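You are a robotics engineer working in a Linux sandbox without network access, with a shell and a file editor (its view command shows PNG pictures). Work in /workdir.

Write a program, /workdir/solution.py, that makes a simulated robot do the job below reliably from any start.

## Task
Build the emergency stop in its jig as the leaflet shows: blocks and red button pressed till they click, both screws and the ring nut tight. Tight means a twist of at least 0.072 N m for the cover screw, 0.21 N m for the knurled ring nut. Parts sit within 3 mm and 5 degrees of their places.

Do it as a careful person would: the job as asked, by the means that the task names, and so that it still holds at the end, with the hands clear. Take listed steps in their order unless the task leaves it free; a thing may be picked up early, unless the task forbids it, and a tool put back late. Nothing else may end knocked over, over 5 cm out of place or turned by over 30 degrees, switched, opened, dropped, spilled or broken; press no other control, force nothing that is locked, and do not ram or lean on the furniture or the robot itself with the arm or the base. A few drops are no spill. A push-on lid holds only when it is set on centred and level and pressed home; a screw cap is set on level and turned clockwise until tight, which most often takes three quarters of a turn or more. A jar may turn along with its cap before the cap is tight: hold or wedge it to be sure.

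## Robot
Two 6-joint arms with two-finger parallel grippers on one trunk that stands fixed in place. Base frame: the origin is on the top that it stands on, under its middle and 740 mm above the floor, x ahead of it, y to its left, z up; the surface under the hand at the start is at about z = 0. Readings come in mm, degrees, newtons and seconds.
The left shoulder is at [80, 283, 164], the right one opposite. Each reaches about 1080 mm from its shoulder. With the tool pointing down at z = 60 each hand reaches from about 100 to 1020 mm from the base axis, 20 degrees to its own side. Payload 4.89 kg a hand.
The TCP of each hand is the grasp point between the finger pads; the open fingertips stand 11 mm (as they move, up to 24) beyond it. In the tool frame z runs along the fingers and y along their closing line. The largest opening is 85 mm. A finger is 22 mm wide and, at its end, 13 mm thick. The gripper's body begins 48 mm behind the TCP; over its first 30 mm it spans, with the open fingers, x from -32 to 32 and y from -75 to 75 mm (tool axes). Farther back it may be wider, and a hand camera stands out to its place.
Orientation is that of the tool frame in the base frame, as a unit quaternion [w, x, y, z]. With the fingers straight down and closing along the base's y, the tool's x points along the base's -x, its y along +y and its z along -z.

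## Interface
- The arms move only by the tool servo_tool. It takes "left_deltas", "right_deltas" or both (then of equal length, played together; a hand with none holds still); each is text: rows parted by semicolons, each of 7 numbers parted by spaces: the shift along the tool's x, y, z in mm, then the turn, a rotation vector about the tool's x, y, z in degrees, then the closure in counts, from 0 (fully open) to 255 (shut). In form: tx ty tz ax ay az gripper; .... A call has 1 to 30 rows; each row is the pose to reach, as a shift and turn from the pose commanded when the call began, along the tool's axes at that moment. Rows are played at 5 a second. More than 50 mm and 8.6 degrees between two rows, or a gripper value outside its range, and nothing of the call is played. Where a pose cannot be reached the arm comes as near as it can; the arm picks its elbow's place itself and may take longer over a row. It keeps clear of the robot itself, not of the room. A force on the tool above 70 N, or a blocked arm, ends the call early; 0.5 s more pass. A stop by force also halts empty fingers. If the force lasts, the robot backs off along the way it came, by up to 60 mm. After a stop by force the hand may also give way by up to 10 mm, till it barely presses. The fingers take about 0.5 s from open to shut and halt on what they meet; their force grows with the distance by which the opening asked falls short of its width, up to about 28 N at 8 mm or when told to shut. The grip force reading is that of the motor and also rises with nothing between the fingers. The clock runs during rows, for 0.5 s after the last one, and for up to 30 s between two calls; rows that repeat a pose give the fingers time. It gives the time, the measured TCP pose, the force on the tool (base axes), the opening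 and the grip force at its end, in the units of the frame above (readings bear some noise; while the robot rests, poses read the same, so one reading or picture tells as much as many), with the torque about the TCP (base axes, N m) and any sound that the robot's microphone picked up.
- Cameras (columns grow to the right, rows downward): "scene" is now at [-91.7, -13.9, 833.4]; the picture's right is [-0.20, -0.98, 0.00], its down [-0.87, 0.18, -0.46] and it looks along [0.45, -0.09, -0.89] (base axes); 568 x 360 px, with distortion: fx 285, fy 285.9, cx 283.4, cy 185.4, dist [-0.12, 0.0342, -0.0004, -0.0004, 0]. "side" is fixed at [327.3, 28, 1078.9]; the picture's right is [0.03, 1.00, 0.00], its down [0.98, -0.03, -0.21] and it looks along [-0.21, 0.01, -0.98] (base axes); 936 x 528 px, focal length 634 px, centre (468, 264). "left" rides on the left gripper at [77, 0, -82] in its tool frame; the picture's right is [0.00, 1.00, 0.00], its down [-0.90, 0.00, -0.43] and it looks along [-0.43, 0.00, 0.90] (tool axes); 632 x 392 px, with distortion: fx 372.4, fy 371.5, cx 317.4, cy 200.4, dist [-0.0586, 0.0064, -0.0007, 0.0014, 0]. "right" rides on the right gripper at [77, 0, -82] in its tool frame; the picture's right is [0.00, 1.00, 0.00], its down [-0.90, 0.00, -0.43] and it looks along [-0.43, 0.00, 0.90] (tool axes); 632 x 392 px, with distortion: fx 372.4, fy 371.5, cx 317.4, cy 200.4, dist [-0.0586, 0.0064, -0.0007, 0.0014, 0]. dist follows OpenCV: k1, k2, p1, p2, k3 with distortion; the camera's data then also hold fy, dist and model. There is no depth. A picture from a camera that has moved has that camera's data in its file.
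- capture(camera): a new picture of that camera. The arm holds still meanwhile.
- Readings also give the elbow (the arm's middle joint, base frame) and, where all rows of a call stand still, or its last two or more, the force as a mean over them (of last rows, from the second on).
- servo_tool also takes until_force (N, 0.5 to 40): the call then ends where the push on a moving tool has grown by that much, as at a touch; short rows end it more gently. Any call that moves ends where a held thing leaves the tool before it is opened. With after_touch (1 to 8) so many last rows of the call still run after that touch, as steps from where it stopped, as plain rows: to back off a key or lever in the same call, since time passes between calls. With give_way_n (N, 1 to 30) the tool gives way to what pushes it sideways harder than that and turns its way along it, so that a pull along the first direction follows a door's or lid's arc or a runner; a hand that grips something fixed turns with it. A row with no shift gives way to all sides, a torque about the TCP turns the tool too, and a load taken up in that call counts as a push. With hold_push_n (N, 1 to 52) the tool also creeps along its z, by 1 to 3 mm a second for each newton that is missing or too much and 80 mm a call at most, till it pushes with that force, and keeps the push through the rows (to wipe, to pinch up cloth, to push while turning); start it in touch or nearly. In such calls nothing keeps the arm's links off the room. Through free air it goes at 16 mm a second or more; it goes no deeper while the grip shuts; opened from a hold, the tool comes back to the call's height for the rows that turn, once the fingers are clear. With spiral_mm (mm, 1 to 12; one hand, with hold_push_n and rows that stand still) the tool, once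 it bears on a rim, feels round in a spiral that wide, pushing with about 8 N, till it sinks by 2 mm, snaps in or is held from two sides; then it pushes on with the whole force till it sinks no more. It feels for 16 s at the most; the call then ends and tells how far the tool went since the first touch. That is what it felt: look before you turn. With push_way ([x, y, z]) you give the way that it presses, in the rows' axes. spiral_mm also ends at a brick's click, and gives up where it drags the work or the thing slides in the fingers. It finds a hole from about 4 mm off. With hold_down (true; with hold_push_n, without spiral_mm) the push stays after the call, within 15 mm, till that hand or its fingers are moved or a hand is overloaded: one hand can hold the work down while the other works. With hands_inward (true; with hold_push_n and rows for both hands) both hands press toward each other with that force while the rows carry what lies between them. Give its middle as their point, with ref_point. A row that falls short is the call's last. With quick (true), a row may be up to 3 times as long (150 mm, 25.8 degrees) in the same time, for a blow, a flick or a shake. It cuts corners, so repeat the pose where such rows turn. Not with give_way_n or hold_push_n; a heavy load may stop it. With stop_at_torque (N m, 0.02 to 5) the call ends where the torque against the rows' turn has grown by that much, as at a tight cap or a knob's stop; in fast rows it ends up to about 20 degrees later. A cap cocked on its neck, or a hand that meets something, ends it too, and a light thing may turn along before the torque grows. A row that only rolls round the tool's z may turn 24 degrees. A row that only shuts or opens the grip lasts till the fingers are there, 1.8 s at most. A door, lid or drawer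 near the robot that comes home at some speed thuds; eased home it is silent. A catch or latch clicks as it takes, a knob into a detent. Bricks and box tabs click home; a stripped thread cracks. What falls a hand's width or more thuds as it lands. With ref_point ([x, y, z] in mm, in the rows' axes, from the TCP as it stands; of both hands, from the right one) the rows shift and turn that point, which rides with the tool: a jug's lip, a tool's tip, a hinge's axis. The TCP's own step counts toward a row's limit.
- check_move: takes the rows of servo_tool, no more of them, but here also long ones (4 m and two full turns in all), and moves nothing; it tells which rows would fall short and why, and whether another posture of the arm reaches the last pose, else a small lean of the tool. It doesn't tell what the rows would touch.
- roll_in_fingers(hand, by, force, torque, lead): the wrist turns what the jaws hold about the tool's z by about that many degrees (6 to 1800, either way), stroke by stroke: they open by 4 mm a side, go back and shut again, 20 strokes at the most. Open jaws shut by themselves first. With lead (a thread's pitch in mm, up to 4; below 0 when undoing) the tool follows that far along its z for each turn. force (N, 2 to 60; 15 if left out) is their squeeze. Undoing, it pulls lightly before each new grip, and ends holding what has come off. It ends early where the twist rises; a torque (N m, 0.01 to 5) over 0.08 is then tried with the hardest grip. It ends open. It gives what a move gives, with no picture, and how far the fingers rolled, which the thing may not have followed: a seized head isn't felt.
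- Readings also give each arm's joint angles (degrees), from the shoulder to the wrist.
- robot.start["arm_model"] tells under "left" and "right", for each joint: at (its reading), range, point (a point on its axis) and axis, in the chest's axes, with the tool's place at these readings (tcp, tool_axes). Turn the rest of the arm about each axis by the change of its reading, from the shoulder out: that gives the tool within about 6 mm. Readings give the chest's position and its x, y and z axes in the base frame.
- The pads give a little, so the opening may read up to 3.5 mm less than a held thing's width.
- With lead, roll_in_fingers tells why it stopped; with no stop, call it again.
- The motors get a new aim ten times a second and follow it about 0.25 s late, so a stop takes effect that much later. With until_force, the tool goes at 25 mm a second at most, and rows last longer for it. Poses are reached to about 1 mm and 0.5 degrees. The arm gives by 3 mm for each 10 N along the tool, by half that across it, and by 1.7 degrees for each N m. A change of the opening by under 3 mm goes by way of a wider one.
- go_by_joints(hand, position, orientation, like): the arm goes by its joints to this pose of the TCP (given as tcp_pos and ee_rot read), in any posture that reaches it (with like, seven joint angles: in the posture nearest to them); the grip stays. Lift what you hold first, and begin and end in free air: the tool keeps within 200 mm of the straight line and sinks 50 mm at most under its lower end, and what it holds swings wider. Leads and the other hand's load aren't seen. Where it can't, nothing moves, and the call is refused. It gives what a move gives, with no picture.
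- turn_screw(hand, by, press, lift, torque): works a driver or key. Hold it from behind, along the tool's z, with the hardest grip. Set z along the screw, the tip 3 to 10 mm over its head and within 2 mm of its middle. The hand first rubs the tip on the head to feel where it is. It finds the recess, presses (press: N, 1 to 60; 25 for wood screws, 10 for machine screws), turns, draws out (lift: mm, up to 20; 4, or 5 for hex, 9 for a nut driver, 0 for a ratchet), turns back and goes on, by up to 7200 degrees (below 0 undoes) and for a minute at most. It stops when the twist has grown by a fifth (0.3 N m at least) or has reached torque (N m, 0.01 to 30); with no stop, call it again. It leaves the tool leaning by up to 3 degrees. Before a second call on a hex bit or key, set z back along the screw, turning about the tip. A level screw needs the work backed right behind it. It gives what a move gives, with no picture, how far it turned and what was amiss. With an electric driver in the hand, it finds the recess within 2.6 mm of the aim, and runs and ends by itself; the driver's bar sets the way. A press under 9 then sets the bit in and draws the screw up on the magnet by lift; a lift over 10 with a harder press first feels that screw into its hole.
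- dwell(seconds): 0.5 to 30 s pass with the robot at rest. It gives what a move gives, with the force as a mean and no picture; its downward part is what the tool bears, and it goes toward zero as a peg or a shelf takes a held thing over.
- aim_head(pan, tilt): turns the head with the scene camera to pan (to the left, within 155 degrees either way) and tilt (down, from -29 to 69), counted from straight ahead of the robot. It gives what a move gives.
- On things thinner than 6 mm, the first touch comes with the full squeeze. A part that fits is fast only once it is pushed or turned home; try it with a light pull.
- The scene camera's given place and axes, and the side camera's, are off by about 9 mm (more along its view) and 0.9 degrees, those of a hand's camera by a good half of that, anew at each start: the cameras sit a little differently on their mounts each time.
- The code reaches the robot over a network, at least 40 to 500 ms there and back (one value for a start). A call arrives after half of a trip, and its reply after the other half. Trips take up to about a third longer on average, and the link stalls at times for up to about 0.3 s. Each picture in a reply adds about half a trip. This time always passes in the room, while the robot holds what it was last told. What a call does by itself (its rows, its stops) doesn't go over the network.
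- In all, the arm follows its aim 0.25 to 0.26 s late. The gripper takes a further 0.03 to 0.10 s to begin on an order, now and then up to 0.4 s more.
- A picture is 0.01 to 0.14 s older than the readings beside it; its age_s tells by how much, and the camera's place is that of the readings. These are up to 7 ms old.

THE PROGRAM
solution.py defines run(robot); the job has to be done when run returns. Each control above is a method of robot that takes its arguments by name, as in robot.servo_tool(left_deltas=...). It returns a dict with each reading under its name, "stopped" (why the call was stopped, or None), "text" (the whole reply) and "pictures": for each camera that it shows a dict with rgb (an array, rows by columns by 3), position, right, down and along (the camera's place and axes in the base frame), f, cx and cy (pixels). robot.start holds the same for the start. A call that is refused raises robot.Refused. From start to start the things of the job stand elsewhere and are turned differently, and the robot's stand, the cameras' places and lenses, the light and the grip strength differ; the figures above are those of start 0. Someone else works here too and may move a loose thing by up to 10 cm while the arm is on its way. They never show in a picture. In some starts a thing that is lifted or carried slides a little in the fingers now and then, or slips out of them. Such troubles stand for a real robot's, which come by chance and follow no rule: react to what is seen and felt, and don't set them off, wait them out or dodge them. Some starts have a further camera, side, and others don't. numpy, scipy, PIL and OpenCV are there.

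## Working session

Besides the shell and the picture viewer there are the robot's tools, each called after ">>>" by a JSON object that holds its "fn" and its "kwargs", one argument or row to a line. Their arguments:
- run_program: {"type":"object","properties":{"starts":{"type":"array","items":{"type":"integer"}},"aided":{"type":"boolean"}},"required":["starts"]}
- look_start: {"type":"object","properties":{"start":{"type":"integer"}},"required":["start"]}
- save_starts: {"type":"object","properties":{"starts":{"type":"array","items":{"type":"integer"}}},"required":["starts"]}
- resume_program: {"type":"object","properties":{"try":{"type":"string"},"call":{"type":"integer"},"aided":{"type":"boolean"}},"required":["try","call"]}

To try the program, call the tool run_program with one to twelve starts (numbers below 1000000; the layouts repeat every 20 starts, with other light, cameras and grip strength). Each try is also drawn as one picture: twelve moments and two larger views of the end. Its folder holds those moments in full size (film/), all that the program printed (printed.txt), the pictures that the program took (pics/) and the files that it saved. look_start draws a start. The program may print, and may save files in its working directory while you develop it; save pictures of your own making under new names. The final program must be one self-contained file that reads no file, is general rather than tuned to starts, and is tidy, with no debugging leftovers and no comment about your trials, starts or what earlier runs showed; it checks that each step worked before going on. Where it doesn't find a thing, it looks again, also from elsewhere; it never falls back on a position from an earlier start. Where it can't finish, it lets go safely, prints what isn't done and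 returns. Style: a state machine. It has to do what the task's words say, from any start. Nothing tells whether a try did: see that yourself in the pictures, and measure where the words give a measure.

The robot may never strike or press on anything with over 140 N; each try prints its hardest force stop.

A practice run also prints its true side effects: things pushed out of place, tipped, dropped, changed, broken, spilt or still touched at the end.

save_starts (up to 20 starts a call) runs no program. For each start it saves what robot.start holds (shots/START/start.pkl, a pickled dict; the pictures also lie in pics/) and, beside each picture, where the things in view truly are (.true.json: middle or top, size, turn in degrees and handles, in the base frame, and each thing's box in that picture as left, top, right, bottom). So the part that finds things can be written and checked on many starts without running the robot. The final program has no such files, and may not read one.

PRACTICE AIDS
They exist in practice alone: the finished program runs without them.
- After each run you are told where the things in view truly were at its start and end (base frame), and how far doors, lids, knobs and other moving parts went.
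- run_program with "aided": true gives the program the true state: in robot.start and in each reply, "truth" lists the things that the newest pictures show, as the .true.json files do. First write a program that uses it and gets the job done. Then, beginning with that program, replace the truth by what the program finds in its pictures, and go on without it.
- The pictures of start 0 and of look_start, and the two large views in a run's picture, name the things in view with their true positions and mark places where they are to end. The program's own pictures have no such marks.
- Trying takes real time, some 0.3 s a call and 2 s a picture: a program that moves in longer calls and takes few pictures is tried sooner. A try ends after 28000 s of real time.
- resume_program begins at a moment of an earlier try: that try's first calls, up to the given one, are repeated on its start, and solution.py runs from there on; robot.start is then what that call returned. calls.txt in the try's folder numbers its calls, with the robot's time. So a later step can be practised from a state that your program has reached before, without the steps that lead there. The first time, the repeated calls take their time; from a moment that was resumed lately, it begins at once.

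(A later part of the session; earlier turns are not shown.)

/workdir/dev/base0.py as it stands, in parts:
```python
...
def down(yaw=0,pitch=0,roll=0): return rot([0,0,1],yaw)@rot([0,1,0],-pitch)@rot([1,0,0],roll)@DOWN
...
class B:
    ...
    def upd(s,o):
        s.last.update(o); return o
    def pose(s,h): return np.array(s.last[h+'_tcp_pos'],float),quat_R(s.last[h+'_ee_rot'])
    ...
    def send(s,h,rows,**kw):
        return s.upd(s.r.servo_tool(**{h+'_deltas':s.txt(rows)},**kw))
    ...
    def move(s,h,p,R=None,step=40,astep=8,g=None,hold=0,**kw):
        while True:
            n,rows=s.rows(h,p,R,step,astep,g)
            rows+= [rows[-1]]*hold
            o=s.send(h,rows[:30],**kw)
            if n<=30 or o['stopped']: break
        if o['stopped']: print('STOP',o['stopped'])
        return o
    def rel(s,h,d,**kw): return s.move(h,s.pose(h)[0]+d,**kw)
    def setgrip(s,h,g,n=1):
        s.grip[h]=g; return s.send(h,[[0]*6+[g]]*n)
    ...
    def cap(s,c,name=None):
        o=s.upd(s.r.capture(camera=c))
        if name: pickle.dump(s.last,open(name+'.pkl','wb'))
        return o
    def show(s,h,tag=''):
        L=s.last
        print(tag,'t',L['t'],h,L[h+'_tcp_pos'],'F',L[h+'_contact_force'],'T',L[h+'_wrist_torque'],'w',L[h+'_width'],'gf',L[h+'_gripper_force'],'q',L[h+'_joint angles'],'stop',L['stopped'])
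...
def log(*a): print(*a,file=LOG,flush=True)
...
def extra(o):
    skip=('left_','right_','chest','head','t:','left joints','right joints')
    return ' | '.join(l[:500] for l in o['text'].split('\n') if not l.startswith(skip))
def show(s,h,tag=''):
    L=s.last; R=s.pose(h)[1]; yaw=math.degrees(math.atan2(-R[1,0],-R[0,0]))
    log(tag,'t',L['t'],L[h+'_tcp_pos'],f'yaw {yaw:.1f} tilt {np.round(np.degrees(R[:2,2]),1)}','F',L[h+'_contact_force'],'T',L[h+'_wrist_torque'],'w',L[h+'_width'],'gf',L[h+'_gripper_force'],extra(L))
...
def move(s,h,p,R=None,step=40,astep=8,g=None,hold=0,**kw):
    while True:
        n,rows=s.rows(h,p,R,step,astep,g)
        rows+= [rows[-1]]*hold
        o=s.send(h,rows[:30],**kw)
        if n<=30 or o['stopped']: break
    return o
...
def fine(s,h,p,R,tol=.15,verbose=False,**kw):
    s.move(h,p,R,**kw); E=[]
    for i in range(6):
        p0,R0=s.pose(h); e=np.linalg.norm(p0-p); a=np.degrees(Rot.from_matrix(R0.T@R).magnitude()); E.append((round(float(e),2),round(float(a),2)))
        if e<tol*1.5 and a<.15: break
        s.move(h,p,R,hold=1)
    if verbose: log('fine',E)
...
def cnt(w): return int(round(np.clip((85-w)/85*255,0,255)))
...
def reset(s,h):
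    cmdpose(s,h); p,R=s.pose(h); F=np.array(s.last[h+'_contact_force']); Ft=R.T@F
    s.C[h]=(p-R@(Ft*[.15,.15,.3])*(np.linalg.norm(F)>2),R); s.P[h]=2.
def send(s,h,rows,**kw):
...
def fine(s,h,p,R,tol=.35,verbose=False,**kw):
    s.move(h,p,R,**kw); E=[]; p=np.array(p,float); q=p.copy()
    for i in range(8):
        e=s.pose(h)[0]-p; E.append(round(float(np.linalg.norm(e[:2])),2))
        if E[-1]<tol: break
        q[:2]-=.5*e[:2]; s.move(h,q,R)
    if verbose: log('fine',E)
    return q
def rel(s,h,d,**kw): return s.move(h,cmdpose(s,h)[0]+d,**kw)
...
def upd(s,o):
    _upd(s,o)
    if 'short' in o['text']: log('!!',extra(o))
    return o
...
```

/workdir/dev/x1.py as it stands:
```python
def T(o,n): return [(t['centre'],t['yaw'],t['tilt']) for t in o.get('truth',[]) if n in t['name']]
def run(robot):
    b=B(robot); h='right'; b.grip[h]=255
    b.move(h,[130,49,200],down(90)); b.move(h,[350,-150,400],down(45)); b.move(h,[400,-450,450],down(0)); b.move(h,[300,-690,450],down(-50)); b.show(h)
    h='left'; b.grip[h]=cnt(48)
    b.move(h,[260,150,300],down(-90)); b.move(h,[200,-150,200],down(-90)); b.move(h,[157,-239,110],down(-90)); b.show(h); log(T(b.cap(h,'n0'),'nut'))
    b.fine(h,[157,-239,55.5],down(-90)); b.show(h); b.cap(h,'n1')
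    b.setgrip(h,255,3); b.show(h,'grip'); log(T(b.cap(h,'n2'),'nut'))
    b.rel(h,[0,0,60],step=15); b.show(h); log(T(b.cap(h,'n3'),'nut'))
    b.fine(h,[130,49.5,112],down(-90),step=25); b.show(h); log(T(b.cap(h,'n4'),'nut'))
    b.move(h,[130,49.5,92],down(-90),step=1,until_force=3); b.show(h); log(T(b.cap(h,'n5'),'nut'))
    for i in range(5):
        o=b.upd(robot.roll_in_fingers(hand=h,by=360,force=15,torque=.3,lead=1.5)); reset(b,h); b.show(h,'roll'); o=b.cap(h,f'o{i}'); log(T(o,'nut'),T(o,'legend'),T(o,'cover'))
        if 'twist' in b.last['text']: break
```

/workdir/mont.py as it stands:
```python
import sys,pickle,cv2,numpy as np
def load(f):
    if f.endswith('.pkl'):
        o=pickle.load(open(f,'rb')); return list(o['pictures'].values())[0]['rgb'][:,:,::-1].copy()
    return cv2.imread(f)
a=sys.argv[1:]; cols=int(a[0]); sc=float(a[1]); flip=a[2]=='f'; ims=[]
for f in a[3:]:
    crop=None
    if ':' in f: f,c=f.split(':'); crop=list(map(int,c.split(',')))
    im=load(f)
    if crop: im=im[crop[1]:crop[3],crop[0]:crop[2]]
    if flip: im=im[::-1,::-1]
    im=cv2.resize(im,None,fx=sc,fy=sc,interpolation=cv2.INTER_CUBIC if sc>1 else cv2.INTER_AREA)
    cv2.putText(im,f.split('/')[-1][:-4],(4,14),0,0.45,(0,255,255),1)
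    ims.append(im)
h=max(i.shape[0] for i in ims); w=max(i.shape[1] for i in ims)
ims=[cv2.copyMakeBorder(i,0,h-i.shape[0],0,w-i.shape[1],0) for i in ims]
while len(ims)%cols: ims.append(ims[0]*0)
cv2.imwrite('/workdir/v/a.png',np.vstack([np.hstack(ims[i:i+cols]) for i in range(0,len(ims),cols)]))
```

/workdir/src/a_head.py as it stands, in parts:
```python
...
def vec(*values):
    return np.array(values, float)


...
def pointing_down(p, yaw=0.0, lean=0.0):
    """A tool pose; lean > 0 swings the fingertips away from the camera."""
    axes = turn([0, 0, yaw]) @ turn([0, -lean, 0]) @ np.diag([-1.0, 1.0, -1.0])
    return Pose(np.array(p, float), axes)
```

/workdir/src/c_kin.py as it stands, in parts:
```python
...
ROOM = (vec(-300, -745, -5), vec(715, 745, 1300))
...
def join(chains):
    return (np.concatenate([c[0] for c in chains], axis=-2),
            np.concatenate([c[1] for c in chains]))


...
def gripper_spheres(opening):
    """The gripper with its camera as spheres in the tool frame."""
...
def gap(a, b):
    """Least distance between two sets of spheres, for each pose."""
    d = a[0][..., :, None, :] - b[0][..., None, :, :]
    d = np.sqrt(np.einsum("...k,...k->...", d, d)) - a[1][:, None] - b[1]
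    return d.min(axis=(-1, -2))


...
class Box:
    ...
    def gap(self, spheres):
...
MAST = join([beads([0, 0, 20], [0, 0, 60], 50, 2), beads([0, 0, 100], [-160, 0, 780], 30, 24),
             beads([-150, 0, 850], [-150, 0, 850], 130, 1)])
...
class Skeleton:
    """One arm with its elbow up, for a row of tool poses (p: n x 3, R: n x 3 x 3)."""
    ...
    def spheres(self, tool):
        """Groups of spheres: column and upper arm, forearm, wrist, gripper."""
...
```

```bash
cd /workdir && cat runs/024_start6/log.txt | cut -c1-330; tail -12 runs/024_start6/calls.txt;  python3 mont.py 4 .75 n runs/024_start6/[no]?.pkl
```

```text
 t 506.0 [302.3, -692.1, 450.0] yaw -50.1 tilt [-0.2 -0.2] F [1.4, -0.5, -0.1] T [0.0, 0.01, -0.03] w 0.1 gf 25.2 
!! left hand out of reach, approached as far as the arm can: row 9 (row 9: the arm would meet the other arm; short by 7.0 mm and 0.0 degrees)
!! left hand out of reach, approached as far as the arm can: row 1 (row 1: the arm would meet the other arm; short by 36.0 mm and 0.0 degrees)
 t 512.7 [202.7, -140.7, 206.2] yaw -90.0 tilt [-0.1 -0.2] F [-0.4, 0.3, 0.0] T [0.01, 0.05, -0.02] w 48.6 gf 0.0 left hand out of reach, approached as far as the arm can: row 1 (row 1: the arm would meet the other arm; short by 36.0 mm and 0.0 degrees)
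[([157.0, -239.0, 36.0], 103.0, 0)]
!! left hand out of reach, approached as far as the arm can: row 1 (row 1: the arm would meet the other arm; short by 3.0 mm and 0.0 degrees)
!! left hand out of reach, approached as far as the arm can: row 1 (row 1: the arm would meet the other arm; short by 33.0 mm and 0.0 degrees)
!! left hand out of reach, approached as far as the arm can: row 1 (row 1: the arm would meet the other arm; short by 33.0 mm and 0.0 degrees)
!! left hand out of reach, approached as far as the arm can: row 1 (row 1: the arm would meet the other arm; short by 33.0 mm and 0.0 degrees)
!! left hand out of reach, approached as far as the arm can: row 1 (row 1: the arm would meet the other arm; short by 33.0 mm and 0.0 degrees)
!! left hand out of reach, approached as far as the arm can: row 1 (row 1: the arm would meet the other arm; short by 36.0 mm and 0.0 degrees)
!! left hand out of reach, approached as far as the arm can: row 1 (row 1: the arm would meet the other arm; short by 36.0 mm and 0.0 degrees)
!! left hand out of reach, approached as far as the arm can: row 1 (row 1: the arm would meet the other arm; short by 20.0 mm and 0.0 degrees)
 t 521.9 [167.4, -215.6, 88.0] yaw -90.0 tilt [-0.1 -0.2] F [-1.0, -0.1, -0.7] T [0.01, 0.0, -0.01] w 48.6 gf 0.0 left hand out of reach, approached as far as the arm can: row 1 (row 1: the arm would meet the other arm; short by 20.0 mm and 0.0 degrees)
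grip t 523.7 [167.4, -215.6, 88.0] yaw -90.0 tilt [-0.1 -0.2] F [-0.4, -0.6, -0.7] T [0.02, 0.04, -0.02] w 0.1 gf 23.9 
[([157.0, -239.0, 36.0], 103.0, 0)]
!! left hand out of reach, approached as far as the arm can: row 2 (row 2: the arm would meet the other arm; short by 10.0 mm and 0.0 degrees)
 t 525.1 [165.7, -215.9, 107.3] yaw -90.0 tilt [-0.1 -0.2] F [-0.6, -0.8, -0.4] T [-0.01, 0.01, -0.02] w 0.1 gf 23.7 left hand out of reach, approached as far as the arm can: row 2 (row 2: the arm would meet the other arm; short by 10.0 mm and 0.0 degrees)
[([157.0, -239.0, 36.0], 103.0, 0)]
 t 536.6 [129.7, 47.4, 111.4] yaw -90.0 tilt [0.  0.3] F [0.3, 0.3, -0.6] T [0.01, -0.02, -0.05] w 0.1 gf 23.4 
[([157.0, -239.0, 36.0], 103.0, 0)]
 t 539.5 [130.2, 48.7, 104.1] yaw -90.0 tilt [0.  0.3] F [0.3, -0.1, 0.8] T [-0.01, -0.01, 0.03] w 0.1 gf 20.7 stopped in row 9 (left hand): the force on the tool changed by as much as was asked; the commanded pose now lies on the row's line, as far along as the tool got
[([157.0, -239.0, 36.0], 103.0, 0)]
roll t 558.5 [130.1, 48.2, 104.0] yaw -30.3 tilt [-0.2  0.1] F [-0.2, -0.1, 0.0] T [-0.04, -0.01, 0.04] w 0.1 gf 25.2 fingers rolled: 120.0 | strokes: 2 | stopped: the grip shut on nothing
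[([157.0, -239.0, 36.0], 103.0, 0)] [([130.0, 50.0, 66.0], -90.0, 0)] [([130.0, 49.0, 55.0], -90.0, 0), ([130.0, 99.0, 46.0], 70.0, 0)]
roll t 561.2 [130.1, 48.2, 104.0] yaw -30.3 tilt [-0.2  0.1] F [0.2, -0.5, 0.2] T [-0.03, -0.01, -0.03] w 0.1 gf 25.0 fingers rolled: 0.0 | strokes: 0 | stopped: the jaws are shut, and hold nothing
[([157.0, -239.0, 36.0], 103.0, 0)] [([130.0, 50.0, 66.0], -90.0, 0)] [([130.0, 49.0, 55.0], -90.0, 0), ([130.0, 99.0, 46.0], 70.0, 0)]
roll t 563.7 [130.1, 48.2, 104.0] yaw -30.3 tilt [-0.2  0.1] F [-0.1, -1.1, -0.6] T [0.04, 0.0, -0.01] w 0.1 gf 25.0 fingers rolled: 0.0 | strokes: 0 | stopped: the jaws are shut, and hold nothing
[([157.0, -239.0, 36.0], 103.0, 0)] [([130.0, 50.0, 66.0], -90.0, 0)] [([130.0, 49.0, 55.0], -90.0, 0), ([130.0, 99.0, 46.0], 70.0, 0)]
roll t 566.4 [130.1, 48.2, 104.0] yaw -30.3 tilt [-0.2  0.1] F [0.3, 0.5, -0.3] T [0.02, -0.01, -0.01] w 0.1 gf 24.7 fingers rolled: 0.0 | strokes: 0 | stopped: the jaws are shut, and hold nothing
[([157.0, -239.0, 36.0], 103.0, 0)] [([130.0, 50.0, 66.0], -90.0, 0)] [([130.0, 49.0, 55.0], -90.0, 0), ([130.0, 99.0, 46.0], 70.0, 0)]
roll t 568.9 [130.1, 48.2, 103.9] yaw -30.3 tilt [-0.2  0.1] F [0.1, -0.2, 0.0] T [-0.01, 0.03, -0.04] w 0.1 gf 25.3 fingers rolled: 0.0 | strokes: 0 | stopped: the jaws are shut, and hold nothing
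[([157.0, -239.0, 36.0], 103.0, 0)] [([130.0, 50.0, 66.0], -90.0, 0)] [([130.0, 49.0, 55.0], -90.0, 0), ([130.0, 99.0, 46.0], 70.0, 0)]
344 539.5 s servo_tool
345 539.7 s capture
346 558.5 s roll_in_fingers
347 558.9 s capture
348 561.2 s roll_in_fingers
349 561.4 s capture
350 563.7 s roll_in_fingers
351 564.1 s capture
352 566.4 s roll_in_fingers
353 566.6 s capture
354 568.9 s roll_in_fingers
355 569.1 s capture
```

View /workdir/v/a.png

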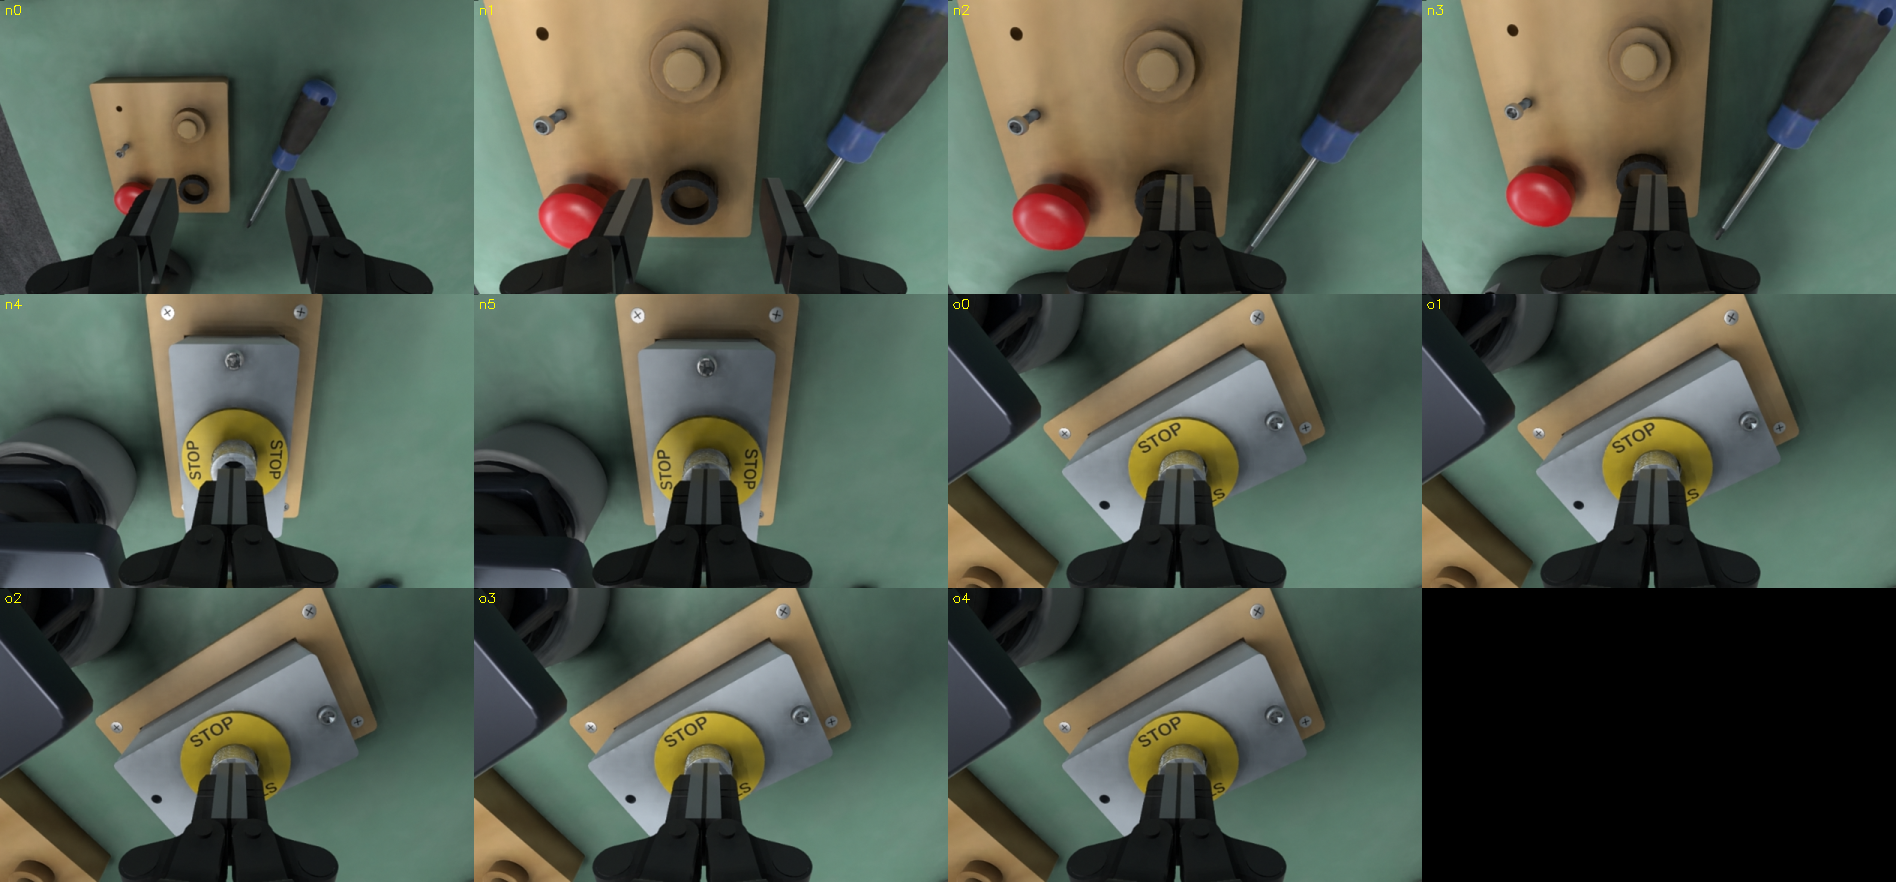

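```bash
cd /workdir && cat > t.py <<'EOF'
exec(open('src/a_head.py').read()); exec(open('src/c_kin.py').read())
BASE={'left':vec(60,420,164),'right':vec(60,-420,164)}
def sk(h,poses): return Skeleton(h,BASE[h],np.array([p.p for p in poses]),np.array([p.R for p in poses]))
tool=gripper_spheres(60)
for tgt in ((157,-239,55),(95,-245,65)):
  for yaw in (-90,180,0):
    L=sk('left',[pointing_down(vec(*tgt)+[0,0,dz],yaw) for dz in (0,60,120)]); Ls=join(L.spheres(tool))
    res=[]
    for x in range(-300,701,100):
        for y in range(-700,101,100):
            for z in (250,450,650):
                S=sk('right',[pointing_down([x,y,z],0)]); S=sk('right',[pointing_down([x,y,z],S.heading[0])])
                if not S.reachable[0]: continue
                s=join(S.spheres(tool)); s=(s[0][0],s[1])
                inroom=((s[0]-s[1][:,None]>ROOM[0])&(s[0]+s[1][:,None]<ROOM[1])).all()
                if inroom: res.append((round(min(gap(Ls,s).min(),gap(s,MAST))),x,y,z,round(S.heading[0])))
    print(tgt,yaw,gap(Ls,MAST).min().round(),sorted(res)[::-1][:8])
EOF
python3 t.py
```

```text
(157, -239, 55) -90 93.0 []
(157, -239, 55) 180 93.0 []
(157, -239, 55) 0 93.0 []
(95, -245, 65) -90 91.0 []
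(95, -245, 65) 180 91.0 []
(95, -245, 65) 0 91.0 []
```

```bash
cd /workdir && sed -i 's/>ROOM\[0\])/>ROOM[0]-[0,0,50])/' t.py && python3 t.py
```

```text
(157, -239, 55) -90 93.0 [(88, 100, -100, 650, 58), (88, -100, -300, 650, 101), (88, -100, -400, 650, 117), (88, -200, -200, 250, 117), (88, -200, -300, 650, 127), (88, -200, -300, 450, 127), (88, -200, -400, 650, 145), (88, -200, -400, 450, 145)]
(157, -239, 55) 180 93.0 [(75, 200, 0, 650, 54), (75, 200, -100, 650, 44), (75, 100, -100, 650, 58), (75, 100, -200, 650, 43), (75, 0, -200, 650, 69), (75, 0, -600, 650, -153), (75, 0, -600, 450, -153), (75, -100, -200, 450, 97)]
(157, -239, 55) 0 93.0 [(75, 100, -100, 650, 58), (75, 0, -200, 650, 69), (75, 0, -600, 650, -153), (75, 0, -600, 450, -153), (75, -100, -200, 450, 97), (75, -100, -300, 650, 101), (75, -100, -400, 650, 117), (75, -200, -200, 450, 117)]
(95, -245, 65) -90 91.0 [(56, 100, 0, 650, 66), (56, 0, -200, 650, 69), (56, 0, -600, 650, -153), (56, 0, -600, 450, -153), (56, 0, -600, 250, -153), (56, -100, -200, 450, 97), (56, -100, -300, 650, 101), (56, -100, -400, 650, 117)]
(95, -245, 65) 180 91.0 [(40, 100, 0, 650, 66), (40, 100, -600, 650, -124), (40, 0, -200, 650, 69), (40, 0, -600, 650, -153), (40, 0, -600, 450, -153), (40, 0, -600, 250, -153), (40, -100, -200, 450, 97), (40, -100, -300, 650, 101)]
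(95, -245, 65) 0 91.0 [(40, 100, 0, 650, 66), (40, 100, -600, 650, -124), (40, 0, -200, 650, 69), (40, 0, -600, 650, -153), (40, 0, -600, 450, -153), (40, 0, -600, 250, -153), (40, -100, -200, 450, 97), (40, -100, -300, 650, 101)]
```

```bash
cd /workdir && python3 - <<'EOF'
s=open('dev/x1.py').read()
s=s.replace("b.move(h,[350,-150,400],down(45)); b.move(h,[400,-450,450],down(0)); b.move(h,[300,-690,450],down(-50)); b.show(h)","b.move(h,[160,-50,400],down(60)); b.move(h,[110,-100,650],down(58)); b.show(h)")
open('dev/x1.py','w').write(s)
EOF
cat dev/base0.py dev/x1.py > solution.py
```

```text
(no output)
```

>>> {"fn": "resume_program", "kwargs": {
  "try": "023_start6",
  "call": 311,
  "aided": true
}}

```text
start 6: the program ran to its end; ended at 581 s after 33 calls; force stops 0; side effects: none; picture: runs/025_start6/film.png
truly, at the start (base frame, mm): switch cover middle [268.0, 245.0, 25.0], turned 172.0 degrees; legend ring middle [158.0, -165.0, 44.0], turned -90.0 degrees; contact block middle [226.0, 78.0, 21.0], turned -53.0 degrees; contact block middle [278.0, 158.0, 21.0], turned 64.0 degrees; terminal block middle [302.0, -1.0, 20.0], turned -77.0 degrees; knurled ring nut middle [157.0, -239.0, 36.0], turned 103.0 degrees; mushroom button middle [95.0, -245.0, 38.0], turned 90.0 degrees; leaflet middle [514.0, 145.0, 133.0], turned -77.0 degrees; cross screwdriver middle [253.0, -224.0, 15.0], turned -110.0 degrees; switch case middle [130.0, 49.0, 20.0], turned -90.0 degrees
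truly, at the end (base frame, mm): switch cover middle [131.0, 50.0, 55.0], turned -90.0 degrees; legend ring middle [131.0, 50.0, 66.0], turned -91.0 degrees; cover screw middle [130.0, 99.0, 46.0], turned 70.0 degrees; cover screw middle [90.0, -190.0, 27.0], turned 90.0 degrees; knurled ring nut middle [146.0, 30.0, 77.0], turned 157.0 degrees; mushroom button middle [95.0, -245.0, 38.0], turned 90.0 degrees; switch case middle [130.0, 49.0, 20.0], turned -90.0 degrees; cross screwdriver middle [253.0, -224.0, 15.0], turned -110.0 degrees; leaflet middle [514.0, 145.0, 133.0], turned -77.0 degrees
```

```bash
cd /workdir && cat runs/025_start6/log.txt | cut -c1-330; tail -12 runs/025_start6/calls.txt;  python3 mont.py 4 .75 n runs/025_start6/[no]?.pkl
```

```text
 t 502.7 [108.9, -99.9, 652.7] yaw 58.3 tilt [0.3 0. ] F [-0.6, 0.0, -0.3] T [-0.05, 0.01, 0.02] w 0.0 gf 25.4 
 t 509.9 [156.7, -237.0, 108.8] yaw -90.3 tilt [ 0.2 -0. ] F [-0.3, 0.8, 0.3] T [0.02, -0.03, -0.02] w 48.3 gf 0.1 
[([157.0, -239.0, 36.0], 103.0, 0)]
 t 512.4 [157.3, -239.1, 55.7] yaw -89.8 tilt [ 0.  -0.2] F [-0.2, 0.4, 0.0] T [-0.02, -0.03, 0.02] w 48.3 gf 0.2 
grip t 514.3 [157.2, -239.1, 55.8] yaw -89.8 tilt [ 0.  -0.2] F [-0.6, -0.2, -0.1] T [0.02, 0.01, 0.0] w 31.2 gf 30.9 
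[([157.0, -239.0, 36.0], 103.0, 0)]
 t 516.1 [157.0, -238.6, 117.2] yaw -89.8 tilt [ 0.  -0.2] F [-0.2, -0.6, 0.2] T [-0.02, -0.01, 0.04] w 31.2 gf 30.7 
[([157.0, -239.0, 97.0], 103.0, 0)]
 t 524.0 [130.1, 49.4, 112.4] yaw -90.2 tilt [0.2 0.1] F [-0.4, 0.0, -0.3] T [0.02, 0.03, -0.02] w 31.2 gf 30.3 
[([130.0, 49.0, 92.0], 103.0, 0)]
 t 527.0 [129.4, 48.7, 105.8] yaw -90.2 tilt [0.2 0.1] F [0.0, 0.3, 0.2] T [0.02, -0.01, 0.03] w 31.2 gf 31.0 stopped in row 10 (left hand): the force on the tool changed by as much as was asked; the commanded pose now lies on the row's line, as far along as the tool got
[([130.0, 49.0, 85.0], 103.0, 0)]
roll t 557.5 [130.7, 48.4, 115.9] yaw -30.6 tilt [0.3 0.3] F [-0.1, -0.4, 0.4] T [0.05, 0.0, -0.01] w 0.0 gf 21.4 fingers rolled: 300.0 | strokes: 3 | stopped: the grip shut on nothing
[([138.0, 36.0, 84.0], 149.0, 10)] [([131.0, 50.0, 66.0], -91.0, 0)] [([130.0, 50.0, 55.0], -90.0, 0), ([130.0, 99.0, 46.0], 70.0, 0)]
roll t 573.3 [131.1, 48.1, 115.8] yaw -7.8 tilt [0.  0.3] F [0.6, 0.0, -0.5] T [0.02, 0.01, -0.02] w 0.0 gf 24.7 fingers rolled: 31.0 | strokes: 1 | stopped: the grip shut on nothing
[([146.0, 30.0, 77.0], 157.0, 33)] [([131.0, 50.0, 66.0], -91.0, 0)] [([131.0, 50.0, 55.0], -90.0, 0), ([130.0, 99.0, 46.0], 70.0, 0)]
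roll t 575.8 [131.1, 48.1, 115.8] yaw -7.8 tilt [0.  0.3] F [0.5, 0.8, -0.2] T [-0.01, 0.0, 0.02] w 0.0 gf 25.5 fingers rolled: 0.0 | strokes: 0 | stopped: the jaws are shut, and hold nothing
[([146.0, 30.0, 77.0], 157.0, 33)] [([131.0, 50.0, 66.0], -91.0, 0)] [([131.0, 50.0, 55.0], -90.0, 0), ([130.0, 99.0, 46.0], 70.0, 0)]
roll t 578.3 [131.1, 48.0, 115.8] yaw -7.8 tilt [0.  0.3] F [-0.6, 0.1, -0.9] T [-0.02, -0.01, 0.04] w 0.0 gf 25.2 fingers rolled: 0.0 | strokes: 0 | stopped: the jaws are shut, and hold nothing
[([146.0, 30.0, 77.0], 157.0, 33)] [([131.0, 50.0, 66.0], -91.0, 0)] [([131.0, 50.0, 55.0], -90.0, 0), ([130.0, 99.0, 46.0], 70.0, 0)]
roll t 580.8 [131.1, 48.1, 115.8] yaw -7.8 tilt [0.  0.3] F [-0.2, 0.0, 0.2] T [0.02, 0.02, -0.01] w 0.0 gf 25.3 fingers rolled: 0.0 | strokes: 0 | stopped: the jaws are shut, and hold nothing
[([146.0, 30.0, 77.0], 157.0, 33)] [([131.0, 50.0, 66.0], -91.0, 0)] [([131.0, 50.0, 55.0], -90.0, 0), ([130.0, 99.0, 46.0], 70.0, 0)]
333 527.0 s servo_tool
334 527.1 s capture
335 557.5 s roll_in_fingers
336 557.6 s capture
337 573.3 s roll_in_fingers
338 573.5 s capture
339 575.8 s roll_in_fingers
340 576.0 s capture
341 578.3 s roll_in_fingers
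342 578.5 s capture
343 580.8 s roll_in_fingers
344 581.0 s capture
```

View /workdir/v/a.png

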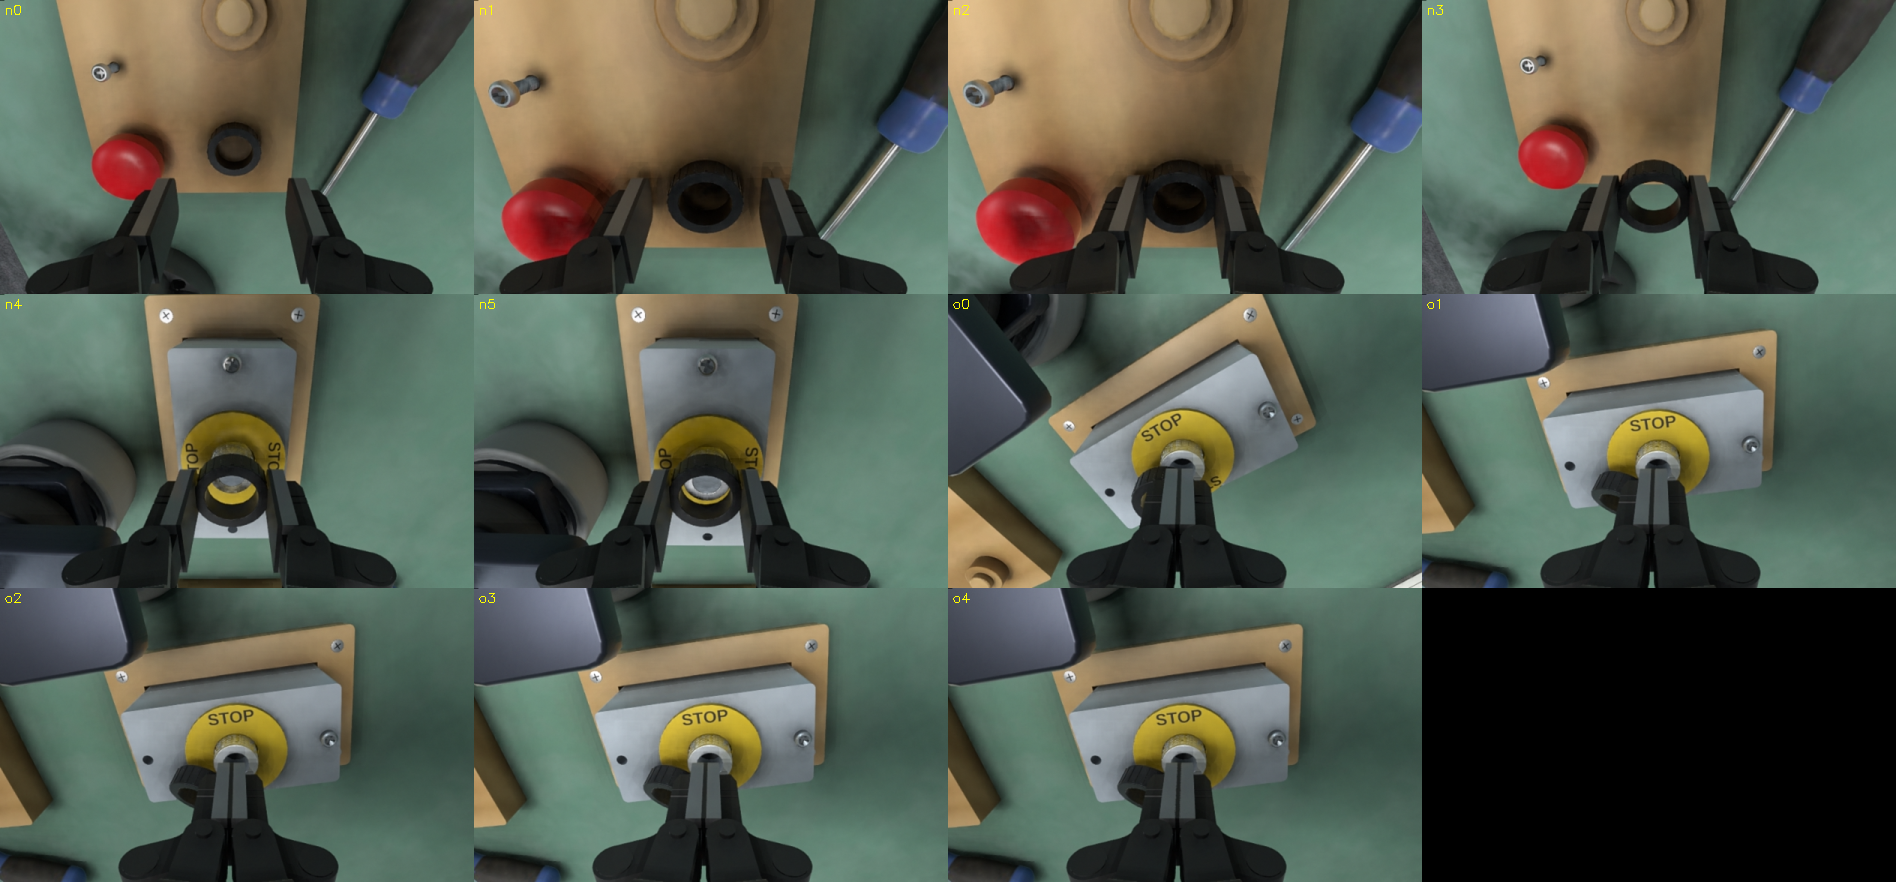

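```bash
cd /workdir && cat > dev/x1.py <<'EOF'
def T(o,n): return [(t['centre'],t['yaw'],t['tilt']) for t in o.get('truth',[]) if n in t['name']]
def run(robot):
    b=B(robot); h='left'; b.grip[h]=255
    for dx,dy in ((0,0),(0,1),(1,1),(0,2),(-1,1),(1,0),(0.5,1.5),(0,-1)):
        b.move(h,[130+dx,49+dy,108],down(-90)); q=b.fine(h,[130+dx,49+dy,107],down(-90))
        b.move(h,[q[0],q[1],94],down(-90),step=1,until_force=3); b.show(h,f'{dx},{dy}'); o=b.cap(h); log(T(o,'nut'),T(o,'switch cover'))
    b.move(h,[130,48,108],down(-90)); b.move(h,[130,48,94],down(-90),step=1,until_force=3); b.show(h)
    o=b.send(h,[[0]*6+[255]]*2,hold_push_n=8,spiral_mm=3); b.show(h,'spiral'); o=b.cap(h,'n0'); log(T(o,'nut'),T(o,'switch cover'))
EOF
cat dev/base0.py dev/x1.py > solution.py
```

```text
(no output)
```

>>> {"fn": "resume_program", "kwargs": {
  "try": "025_start6",
  "call": 334,
  "aided": true
}}

```text
start 6: the program ran to its end; ended at 606 s after 71 calls; force stops 0; side effects: sb nut is still touched; picture: runs/026_start6/film.png
truly, at the start (base frame, mm): switch cover middle [268.0, 245.0, 25.0], turned 172.0 degrees; legend ring middle [158.0, -165.0, 44.0], turned -90.0 degrees; contact block middle [226.0, 78.0, 21.0], turned -53.0 degrees; contact block middle [278.0, 158.0, 21.0], turned 64.0 degrees; terminal block middle [302.0, -1.0, 20.0], turned -77.0 degrees; knurled ring nut middle [157.0, -239.0, 36.0], turned 103.0 degrees; mushroom button middle [95.0, -245.0, 38.0], turned 90.0 degrees; leaflet middle [514.0, 145.0, 133.0], turned -77.0 degrees; cross screwdriver middle [253.0, -224.0, 15.0], turned -110.0 degrees; switch case middle [130.0, 49.0, 20.0], turned -90.0 degrees
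truly, at the end (base frame, mm): switch cover middle [130.0, 51.0, 56.0], turned -90.0 degrees; legend ring middle [129.0, 51.0, 67.0], turned -90.0 degrees; cover screw middle [130.0, 100.0, 46.0], turned 70.0 degrees; cover screw middle [90.0, -190.0, 27.0], turned 90.0 degrees; knurled ring nut middle [130.0, 51.0, 79.0], turned 104.0 degrees; mushroom button middle [95.0, -245.0, 38.0], turned 90.0 degrees; switch case middle [130.0, 49.0, 21.0], turned -90.0 degrees; cross screwdriver middle [253.0, -224.0, 15.0], turned -110.0 degrees; leaflet middle [514.0, 145.0, 133.0], turned -77.0 degrees
```

```bash
cd /workdir && cat runs/026_start6/log.txt | cut -c1-420; tail -4 runs/026_start6/calls.txt
```

```text
0,0 t 537.6 [130.2, 49.0, 105.8] yaw -89.8 tilt [-0.1  0.1] F [0.5, -0.3, 0.9] T [0.0, 0.02, 0.0] w 31.1 gf 30.4 stopped in row 4 (left hand): the force on the tool changed by as much as was asked; the commanded pose now lies on the row's line, as far along as the tool got
[([130.0, 49.0, 85.0], 104.0, 0)] [([130.0, 50.0, 55.0], -90.0, 0)]
0,1 t 542.6 [129.5, 50.4, 98.2] yaw -90.1 tilt [-0.  -0.2] F [0.1, 1.1, -0.2] T [0.0, 0.0, 0.0] w 31.1 gf 30.4 stopped in row 11 (left hand): the force on the tool changed by as much as was asked; the commanded pose now lies on the row's line, as far along as the tool got
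[([130.0, 50.0, 78.0], 103.0, 0)] [([130.0, 50.0, 55.0], -90.0, 0)]
1,1 t 554.5 [130.8, 50.5, 98.2] yaw -90.1 tilt [-0.1  0.2] F [-0.4, 0.1, 0.5] T [0.0, 0.01, 0.03] w 31.1 gf 30.3 stopped in row 12 (left hand): the force on the tool changed by as much as was asked; the commanded pose now lies on the row's line, as far along as the tool got
[([131.0, 50.0, 78.0], 103.0, 0)] [([131.0, 50.0, 55.0], -90.0, 0)]
0,2 t 564.2 [130.2, 50.7, 98.5] yaw -89.6 tilt [-0.1 -0.1] F [-0.5, -1.2, -0.5] T [-0.02, -0.01, -0.03] w 31.1 gf 29.8 stopped in row 11 (left hand): the force on the tool changed by as much as was asked; the commanded pose now lies on the row's line, as far along as the tool got
[([130.0, 50.0, 78.0], 104.0, 0)] [([130.0, 50.0, 55.0], -90.0, 0)]
-1,1 t 570.3 [128.8, 49.1, 100.8] yaw -90.2 tilt [0.4 0.2] F [0.8, -0.3, -3.6] T [-0.03, -0.03, -0.04] w 31.0 gf 30.9 stopped in row 7 (left hand): the force on the tool changed by as much as was asked; the commanded pose now lies on the row's line, as far along as the tool got
[([129.0, 49.0, 81.0], 104.0, 1)] [([129.0, 49.0, 58.0], -90.0, 1)]
1,0 t 579.5 [131.0, 49.0, 103.6] yaw -90.1 tilt [-0.4 -0.4] F [-0.2, 0.6, -2.3] T [0.03, 0.03, -0.01] w 31.0 gf 30.8 stopped in row 4 (left hand): the force on the tool changed by as much as was asked; the commanded pose now lies on the row's line, as far along as the tool got
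[([131.0, 49.0, 83.0], 104.0, 1)] [([131.0, 49.0, 60.0], -90.0, 1)]
0.5,1.5 t 584.4 [130.7, 50.2, 98.5] yaw -90.1 tilt [0.  0.2] F [-0.8, -0.3, 0.3] T [0.0, 0.06, -0.01] w 31.0 gf 30.0 stopped in row 10 (left hand): the force on the tool changed by as much as was asked; the commanded pose now lies on the row's line, as far along as the tool got
[([131.0, 50.0, 78.0], 104.0, 0)] [([131.0, 50.0, 55.0], -90.0, 0)]
0,-1 t 595.8 [130.0, 48.0, 99.8] yaw -90.2 tilt [ 0.2 -0.1] F [0.2, -0.6, -3.0] T [0.0, 0.01, -0.01] w 31.0 gf 30.3 stopped in row 11 (left hand): the force on the tool changed by as much as was asked; the commanded pose now lies on the row's line, as far along as the tool got
[([130.0, 48.0, 79.0], 104.0, 1)] [([130.0, 48.0, 56.0], -90.0, 1)]
 t 599.6 [130.0, 48.3, 99.8] yaw -90.2 tilt [-0.3 -0.2] F [0.6, 0.5, -1.8] T [-0.01, -0.01, 0.02] w 31.0 gf 30.6 stopped in row 10 (left hand): the force on the tool changed by as much as was asked; the commanded pose now lies on the row's line, as far along as the tool got
spiral t 605.5 [130.3, 51.9, 99.5] yaw -90.2 tilt [-0.2 -0.9] F [-0.5, -0.8, 0.6] T [0.07, -0.02, 0.01] w 31.0 gf 31.2 the left tool went since the first touch: [0.2, 3.0, 0.7] | stopped in row 2 (left hand): it sank and bears again, or is held from two sides; the commanded pose is now the measured one
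[([130.0, 51.0, 79.0], 104.0, 1)] [([130.0, 51.0, 56.0], -90.0, 1)]
402 597.0 s servo_tool
403 599.6 s servo_tool
404 605.5 s servo_tool
405 605.8 s capture
```

```bash
cd /workdir && grep -n "54[23]\.[0-9] s" runs/026_start6/calls.txt; cat > dev/x1.py <<'EOF'
def T(o,n): return [(t['centre'],t['yaw'],t['tilt']) for t in o.get('truth',[]) if n in t['name']]
def run(robot):
    b=B(robot); h='left'; b.grip[h]=255
    for i in range(8):
        o=b.upd(robot.roll_in_fingers(hand=h,by=360,force=15,torque=.35,lead=1.5)); reset(b,h); b.show(h,'roll'); o=b.cap(h,f'o{i}'); log(T(o,'nut'),T(o,'legend'),T(o,'cover'))
        if b.last['stopped'] or abs(b.last['fingers rolled'])<350: break
    b.grip[h]=cnt(40); p=b.pose(h)[0]; b.move(h,p,down(-30)); b.setgrip(h,255,3)
    for i in range(1,12):
        b.send(h,[[0,0,0,0,0,4,255]]); TT=[b.last[h+'_wrist_torque'][2]]
        for k in range(3): o=b.upd(robot.dwell(seconds=.5)); TT.append(o[h+'_wrist_torque'][2])
        log(i*4,TT,o[h+'_contact_force'],T(o,'nut'),T(o,'legend'),T(o,'switch cover'),extra(o))
        if np.mean(TT)>.45: break
EOF
cat dev/base0.py dev/x1.py > solution.py
```

```text
349:349 542.6 s servo_tool
350:350 543.0 s capture
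```

>>> {"fn": "resume_program", "kwargs": {
  "try": "026_start6",
  "call": 350,
  "aided": true
}}

```text
start 6: the program ran to its end; ended at 695 s after 54 calls; force stops 0; side effects: sb nut is still touched; picture: runs/027_start6/film.png
truly, at the start (base frame, mm): switch cover middle [268.0, 245.0, 25.0], turned 172.0 degrees; legend ring middle [158.0, -165.0, 44.0], turned -90.0 degrees; contact block middle [226.0, 78.0, 21.0], turned -53.0 degrees; contact block middle [278.0, 158.0, 21.0], turned 64.0 degrees; terminal block middle [302.0, -1.0, 20.0], turned -77.0 degrees; knurled ring nut middle [157.0, -239.0, 36.0], turned 103.0 degrees; mushroom button middle [95.0, -245.0, 38.0], turned 90.0 degrees; leaflet middle [514.0, 145.0, 133.0], turned -77.0 degrees; cross screwdriver middle [253.0, -224.0, 15.0], turned -110.0 degrees; switch case middle [130.0, 49.0, 20.0], turned -90.0 degrees
truly, at the end (base frame, mm): switch cover middle [130.0, 50.0, 55.0], turned -91.0 degrees; legend ring middle [130.0, 51.0, 66.0], turned -91.0 degrees; cover screw middle [131.0, 99.0, 46.0], turned 70.0 degrees; cover screw middle [90.0, -190.0, 27.0], turned 90.0 degrees; knurled ring nut middle [130.0, 50.0, 74.0], turned 87.0 degrees; mushroom button middle [95.0, -245.0, 38.0], turned 90.0 degrees; switch case middle [130.0, 49.0, 20.0], turned -90.0 degrees; cross screwdriver middle [253.0, -224.0, 15.0], turned -110.0 degrees; leaflet middle [514.0, 145.0, 133.0], turned -77.0 degrees
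```

```bash
cd /workdir && cat runs/027_start6/log.txt | cut -c1-420; cat runs/027_start6/calls.txt | tail -n +349 | head -20
```

```text
roll t 571.4 [129.5, 50.4, 96.4] yaw -90.0 tilt [-0.2 -0.6] F [0.6, 0.6, 0.8] T [-0.01, 0.0, -0.02] w 47.2 gf 0.1 fingers rolled: 360.0 | strokes: 4
[([130.0, 50.0, 76.0], 104.0, 0)] [([129.0, 50.0, 66.0], -90.0, 0)] [([130.0, 50.0, 55.0], -90.0, 0), ([130.0, 99.0, 46.0], 70.0, 0), ([90.0, -190.0, 27.0], 90.0, 0)]
roll t 599.9 [129.7, 50.9, 96.2] yaw -90.3 tilt [-0.5 -0.5] F [0.0, -0.4, -0.5] T [0.0, -0.02, -0.01] w 47.2 gf 0.0 fingers rolled: 360.0 | strokes: 4
[([130.0, 50.0, 75.0], 104.0, 0)] [([129.0, 50.0, 66.0], -90.0, 0)] [([130.0, 50.0, 55.0], -90.0, 0), ([130.0, 99.0, 46.0], 70.0, 0), ([90.0, -190.0, 27.0], 90.0, 0)]
roll t 628.7 [130.5, 50.1, 95.7] yaw -90.5 tilt [-1.1 -0.4] F [0.1, -0.1, -0.4] T [0.0, 0.01, 0.0] w 47.2 gf 0.1 fingers rolled: 360.0 | strokes: 4
[([130.0, 50.0, 73.0], 105.0, 0)] [([130.0, 51.0, 66.0], -90.0, 0)] [([130.0, 50.0, 55.0], -91.0, 0), ([130.0, 99.0, 46.0], 70.0, 0), ([90.0, -190.0, 27.0], 90.0, 0)]
roll t 641.0 [130.6, 50.3, 95.7] yaw -103.3 tilt [-1.  -0.5] F [-0.5, -0.8, -0.9] T [0.03, -0.02, -0.03] w 47.2 gf 0.2 fingers rolled: 2.0 | strokes: 2 | stopped: the twist at the wrist rose to the torque asked for
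[([130.0, 50.0, 73.0], 91.0, 0)] [([130.0, 51.0, 66.0], -90.0, 0)] [([130.0, 50.0, 55.0], -90.0, 0), ([130.0, 99.0, 46.0], 71.0, 0), ([90.0, -190.0, 27.0], 90.0, 0)]
4 [0.21, 0.17, 0.16, 0.15] [-0.3, -3.5, 0.0] [([130.0, 50.0, 74.0], 90.0, 0)] [([130.0, 51.0, 66.0], -91.0, 0)] [([130.0, 50.0, 55.0], -91.0, 0)] 
8 [0.14, 0.17, 0.09, 0.12] [-0.7, -2.5, 0.7] [([130.0, 50.0, 74.0], 90.0, 0)] [([130.0, 51.0, 66.0], -91.0, 0)] [([130.0, 50.0, 55.0], -91.0, 0)] 
12 [0.11, 0.05, 0.05, 0.05] [-0.2, -2.0, 0.0] [([130.0, 50.0, 74.0], 90.0, 0)] [([130.0, 51.0, 66.0], -91.0, 0)] [([130.0, 50.0, 55.0], -91.0, 0)] 
16 [0.34, 0.24, 0.19, 0.16] [-0.9, -0.9, -0.3] [([130.0, 50.0, 74.0], 90.0, 0)] [([130.0, 51.0, 66.0], -91.0, 0)] [([130.0, 50.0, 55.0], -91.0, 0)] 
20 [0.47, 0.32, 0.2, 0.19] [-2.2, -1.4, -0.2] [([130.0, 50.0, 74.0], 89.0, 0)] [([130.0, 51.0, 66.0], -91.0, 0)] [([130.0, 50.0, 55.0], -91.0, 0)] 
24 [0.42, 0.28, 0.26, 0.17] [-2.2, -2.9, -0.2] [([130.0, 51.0, 74.0], 88.0, 1)] [([130.0, 51.0, 67.0], -91.0, 1)] [([130.0, 50.0, 56.0], -91.0, 1)] 
28 [0.36, 0.18, 0.18, 0.14] [-0.9, -2.3, -0.5] [([130.0, 50.0, 74.0], 88.0, 0)] [([130.0, 51.0, 66.0], -91.0, 0)] [([130.0, 50.0, 55.0], -91.0, 0)] 
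32 [0.26, 0.18, 0.23, 0.21] [-1.3, -2.5, 0.6] [([131.0, 50.0, 74.0], 88.0, 1)] [([130.0, 51.0, 67.0], -91.0, 1)] [([130.0, 50.0, 56.0], -91.0, 1)] 
36 [0.25, 0.13, 0.14, 0.11] [-1.1, -0.5, -0.1] [([131.0, 50.0, 74.0], 87.0, 1)] [([130.0, 51.0, 66.0], -91.0, 1)] [([130.0, 50.0, 56.0], -91.0, 1)] 
40 [0.19, 0.14, 0.11, 0.12] [-0.3, -0.7, 0.2] [([131.0, 50.0, 74.0], 87.0, 1)] [([130.0, 51.0, 66.0], -91.0, 1)] [([130.0, 50.0, 55.0], -91.0, 1)] 
44 [0.05, 0.03, 0.03, 0.04] [0.0, -1.1, 0.0] [([130.0, 50.0, 74.0], 87.0, 0)] [([130.0, 51.0, 66.0], -91.0, 0)] [([130.0, 50.0, 55.0], -91.0, 0)] 
349 542.6 s servo_tool
350 543.0 s capture
351 571.4 s roll_in_fingers
352 571.6 s capture
353 599.9 s roll_in_fingers
354 600.1 s capture
355 628.7 s roll_in_fingers
356 628.9 s capture
357 641.0 s roll_in_fingers
358 641.2 s capture
359 644.0 s servo_tool
360 645.6 s servo_tool
361 646.5 s servo_tool
362 647.6 s dwell
363 648.9 s dwell
364 650.1 s dwell
365 651.0 s servo_tool
366 652.2 s dwell
367 653.3 s dwell
368 654.5 s dwell
```

```bash
cd /workdir && cat > dev/x1.py <<'EOF'
def T(o,n): return [(t['centre'],t['yaw'],t['tilt']) for t in o.get('truth',[]) if n in t['name']]
def run(robot):
    b=B(robot); h='left'; b.grip[h]=cnt(56)
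    b.move(h,[130,50,150],down(-90)); b.move(h,[130,-150,150],down(-90)); b.move(h,[95,-245,120],down(-90)); b.show(h); log(T(b.cap(h,'b0'),'button'))
    b.fine(h,[95,-245,63],down(-90)); b.show(h); b.cap(h,'b1')
    b.setgrip(h,255,3); b.show(h,'grip'); log(T(b.cap(h,'b2'),'button'))
    b.rel(h,[0,0,80],step=15); b.show(h); log(T(b.cap(h,'b3'),'button'))
    b.move(h,[150,-100,143],down(-90),step=25); q=b.fine(h,[130,50,130],down(-90),step=25); b.show(h); log(T(b.cap(h,'b4'),'button'),T(b.last,'switch cover'))
    b.move(h,[q[0],q[1],100],down(-90),step=1,until_force=3); b.show(h); log(T(b.cap(h,'b5'),'button'))
    for i in range(14):
        o=b.rel(h,[0,0,-1]); b.show(h); log(T(o,'button'))
        if o[h+'_contact_force'][2]>25: break
    b.cap(h,'b6')
EOF
cat dev/base0.py dev/x1.py > solution.py
```

```text
(no output)
```

>>> {"fn": "resume_program", "kwargs": {
  "try": "027_start6",
  "call": 358,
  "aided": true
}}

```text
start 6: the program ran to its end; ended at 677 s after 36 calls; force stops 0; side effects: sb head is still touched; picture: runs/028_start6/film.png
truly, at the start (base frame, mm): switch cover middle [268.0, 245.0, 25.0], turned 172.0 degrees; legend ring middle [158.0, -165.0, 44.0], turned -90.0 degrees; contact block middle [226.0, 78.0, 21.0], turned -53.0 degrees; contact block middle [278.0, 158.0, 21.0], turned 64.0 degrees; terminal block middle [302.0, -1.0, 20.0], turned -77.0 degrees; knurled ring nut middle [157.0, -239.0, 36.0], turned 103.0 degrees; mushroom button middle [95.0, -245.0, 38.0], turned 90.0 degrees; leaflet middle [514.0, 145.0, 133.0], turned -77.0 degrees; cross screwdriver middle [253.0, -224.0, 15.0], turned -110.0 degrees; switch case middle [130.0, 49.0, 20.0], turned -90.0 degrees
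truly, at the end (base frame, mm): switch cover middle [131.0, 50.0, 55.0], turned -90.0 degrees; legend ring middle [131.0, 51.0, 66.0], turned -90.0 degrees; cover screw middle [131.0, 99.0, 46.0], turned 70.0 degrees; cover screw middle [90.0, -190.0, 27.0], turned 90.0 degrees; knurled ring nut middle [131.0, 50.0, 73.0], turned 91.0 degrees; mushroom button middle [131.0, 50.0, 86.0], turned 90.0 degrees; switch case middle [131.0, 49.0, 20.0], turned -90.0 degrees; cross screwdriver middle [253.0, -224.0, 15.0], turned -110.0 degrees; leaflet middle [514.0, 145.0, 133.0], turned -77.0 degrees
```

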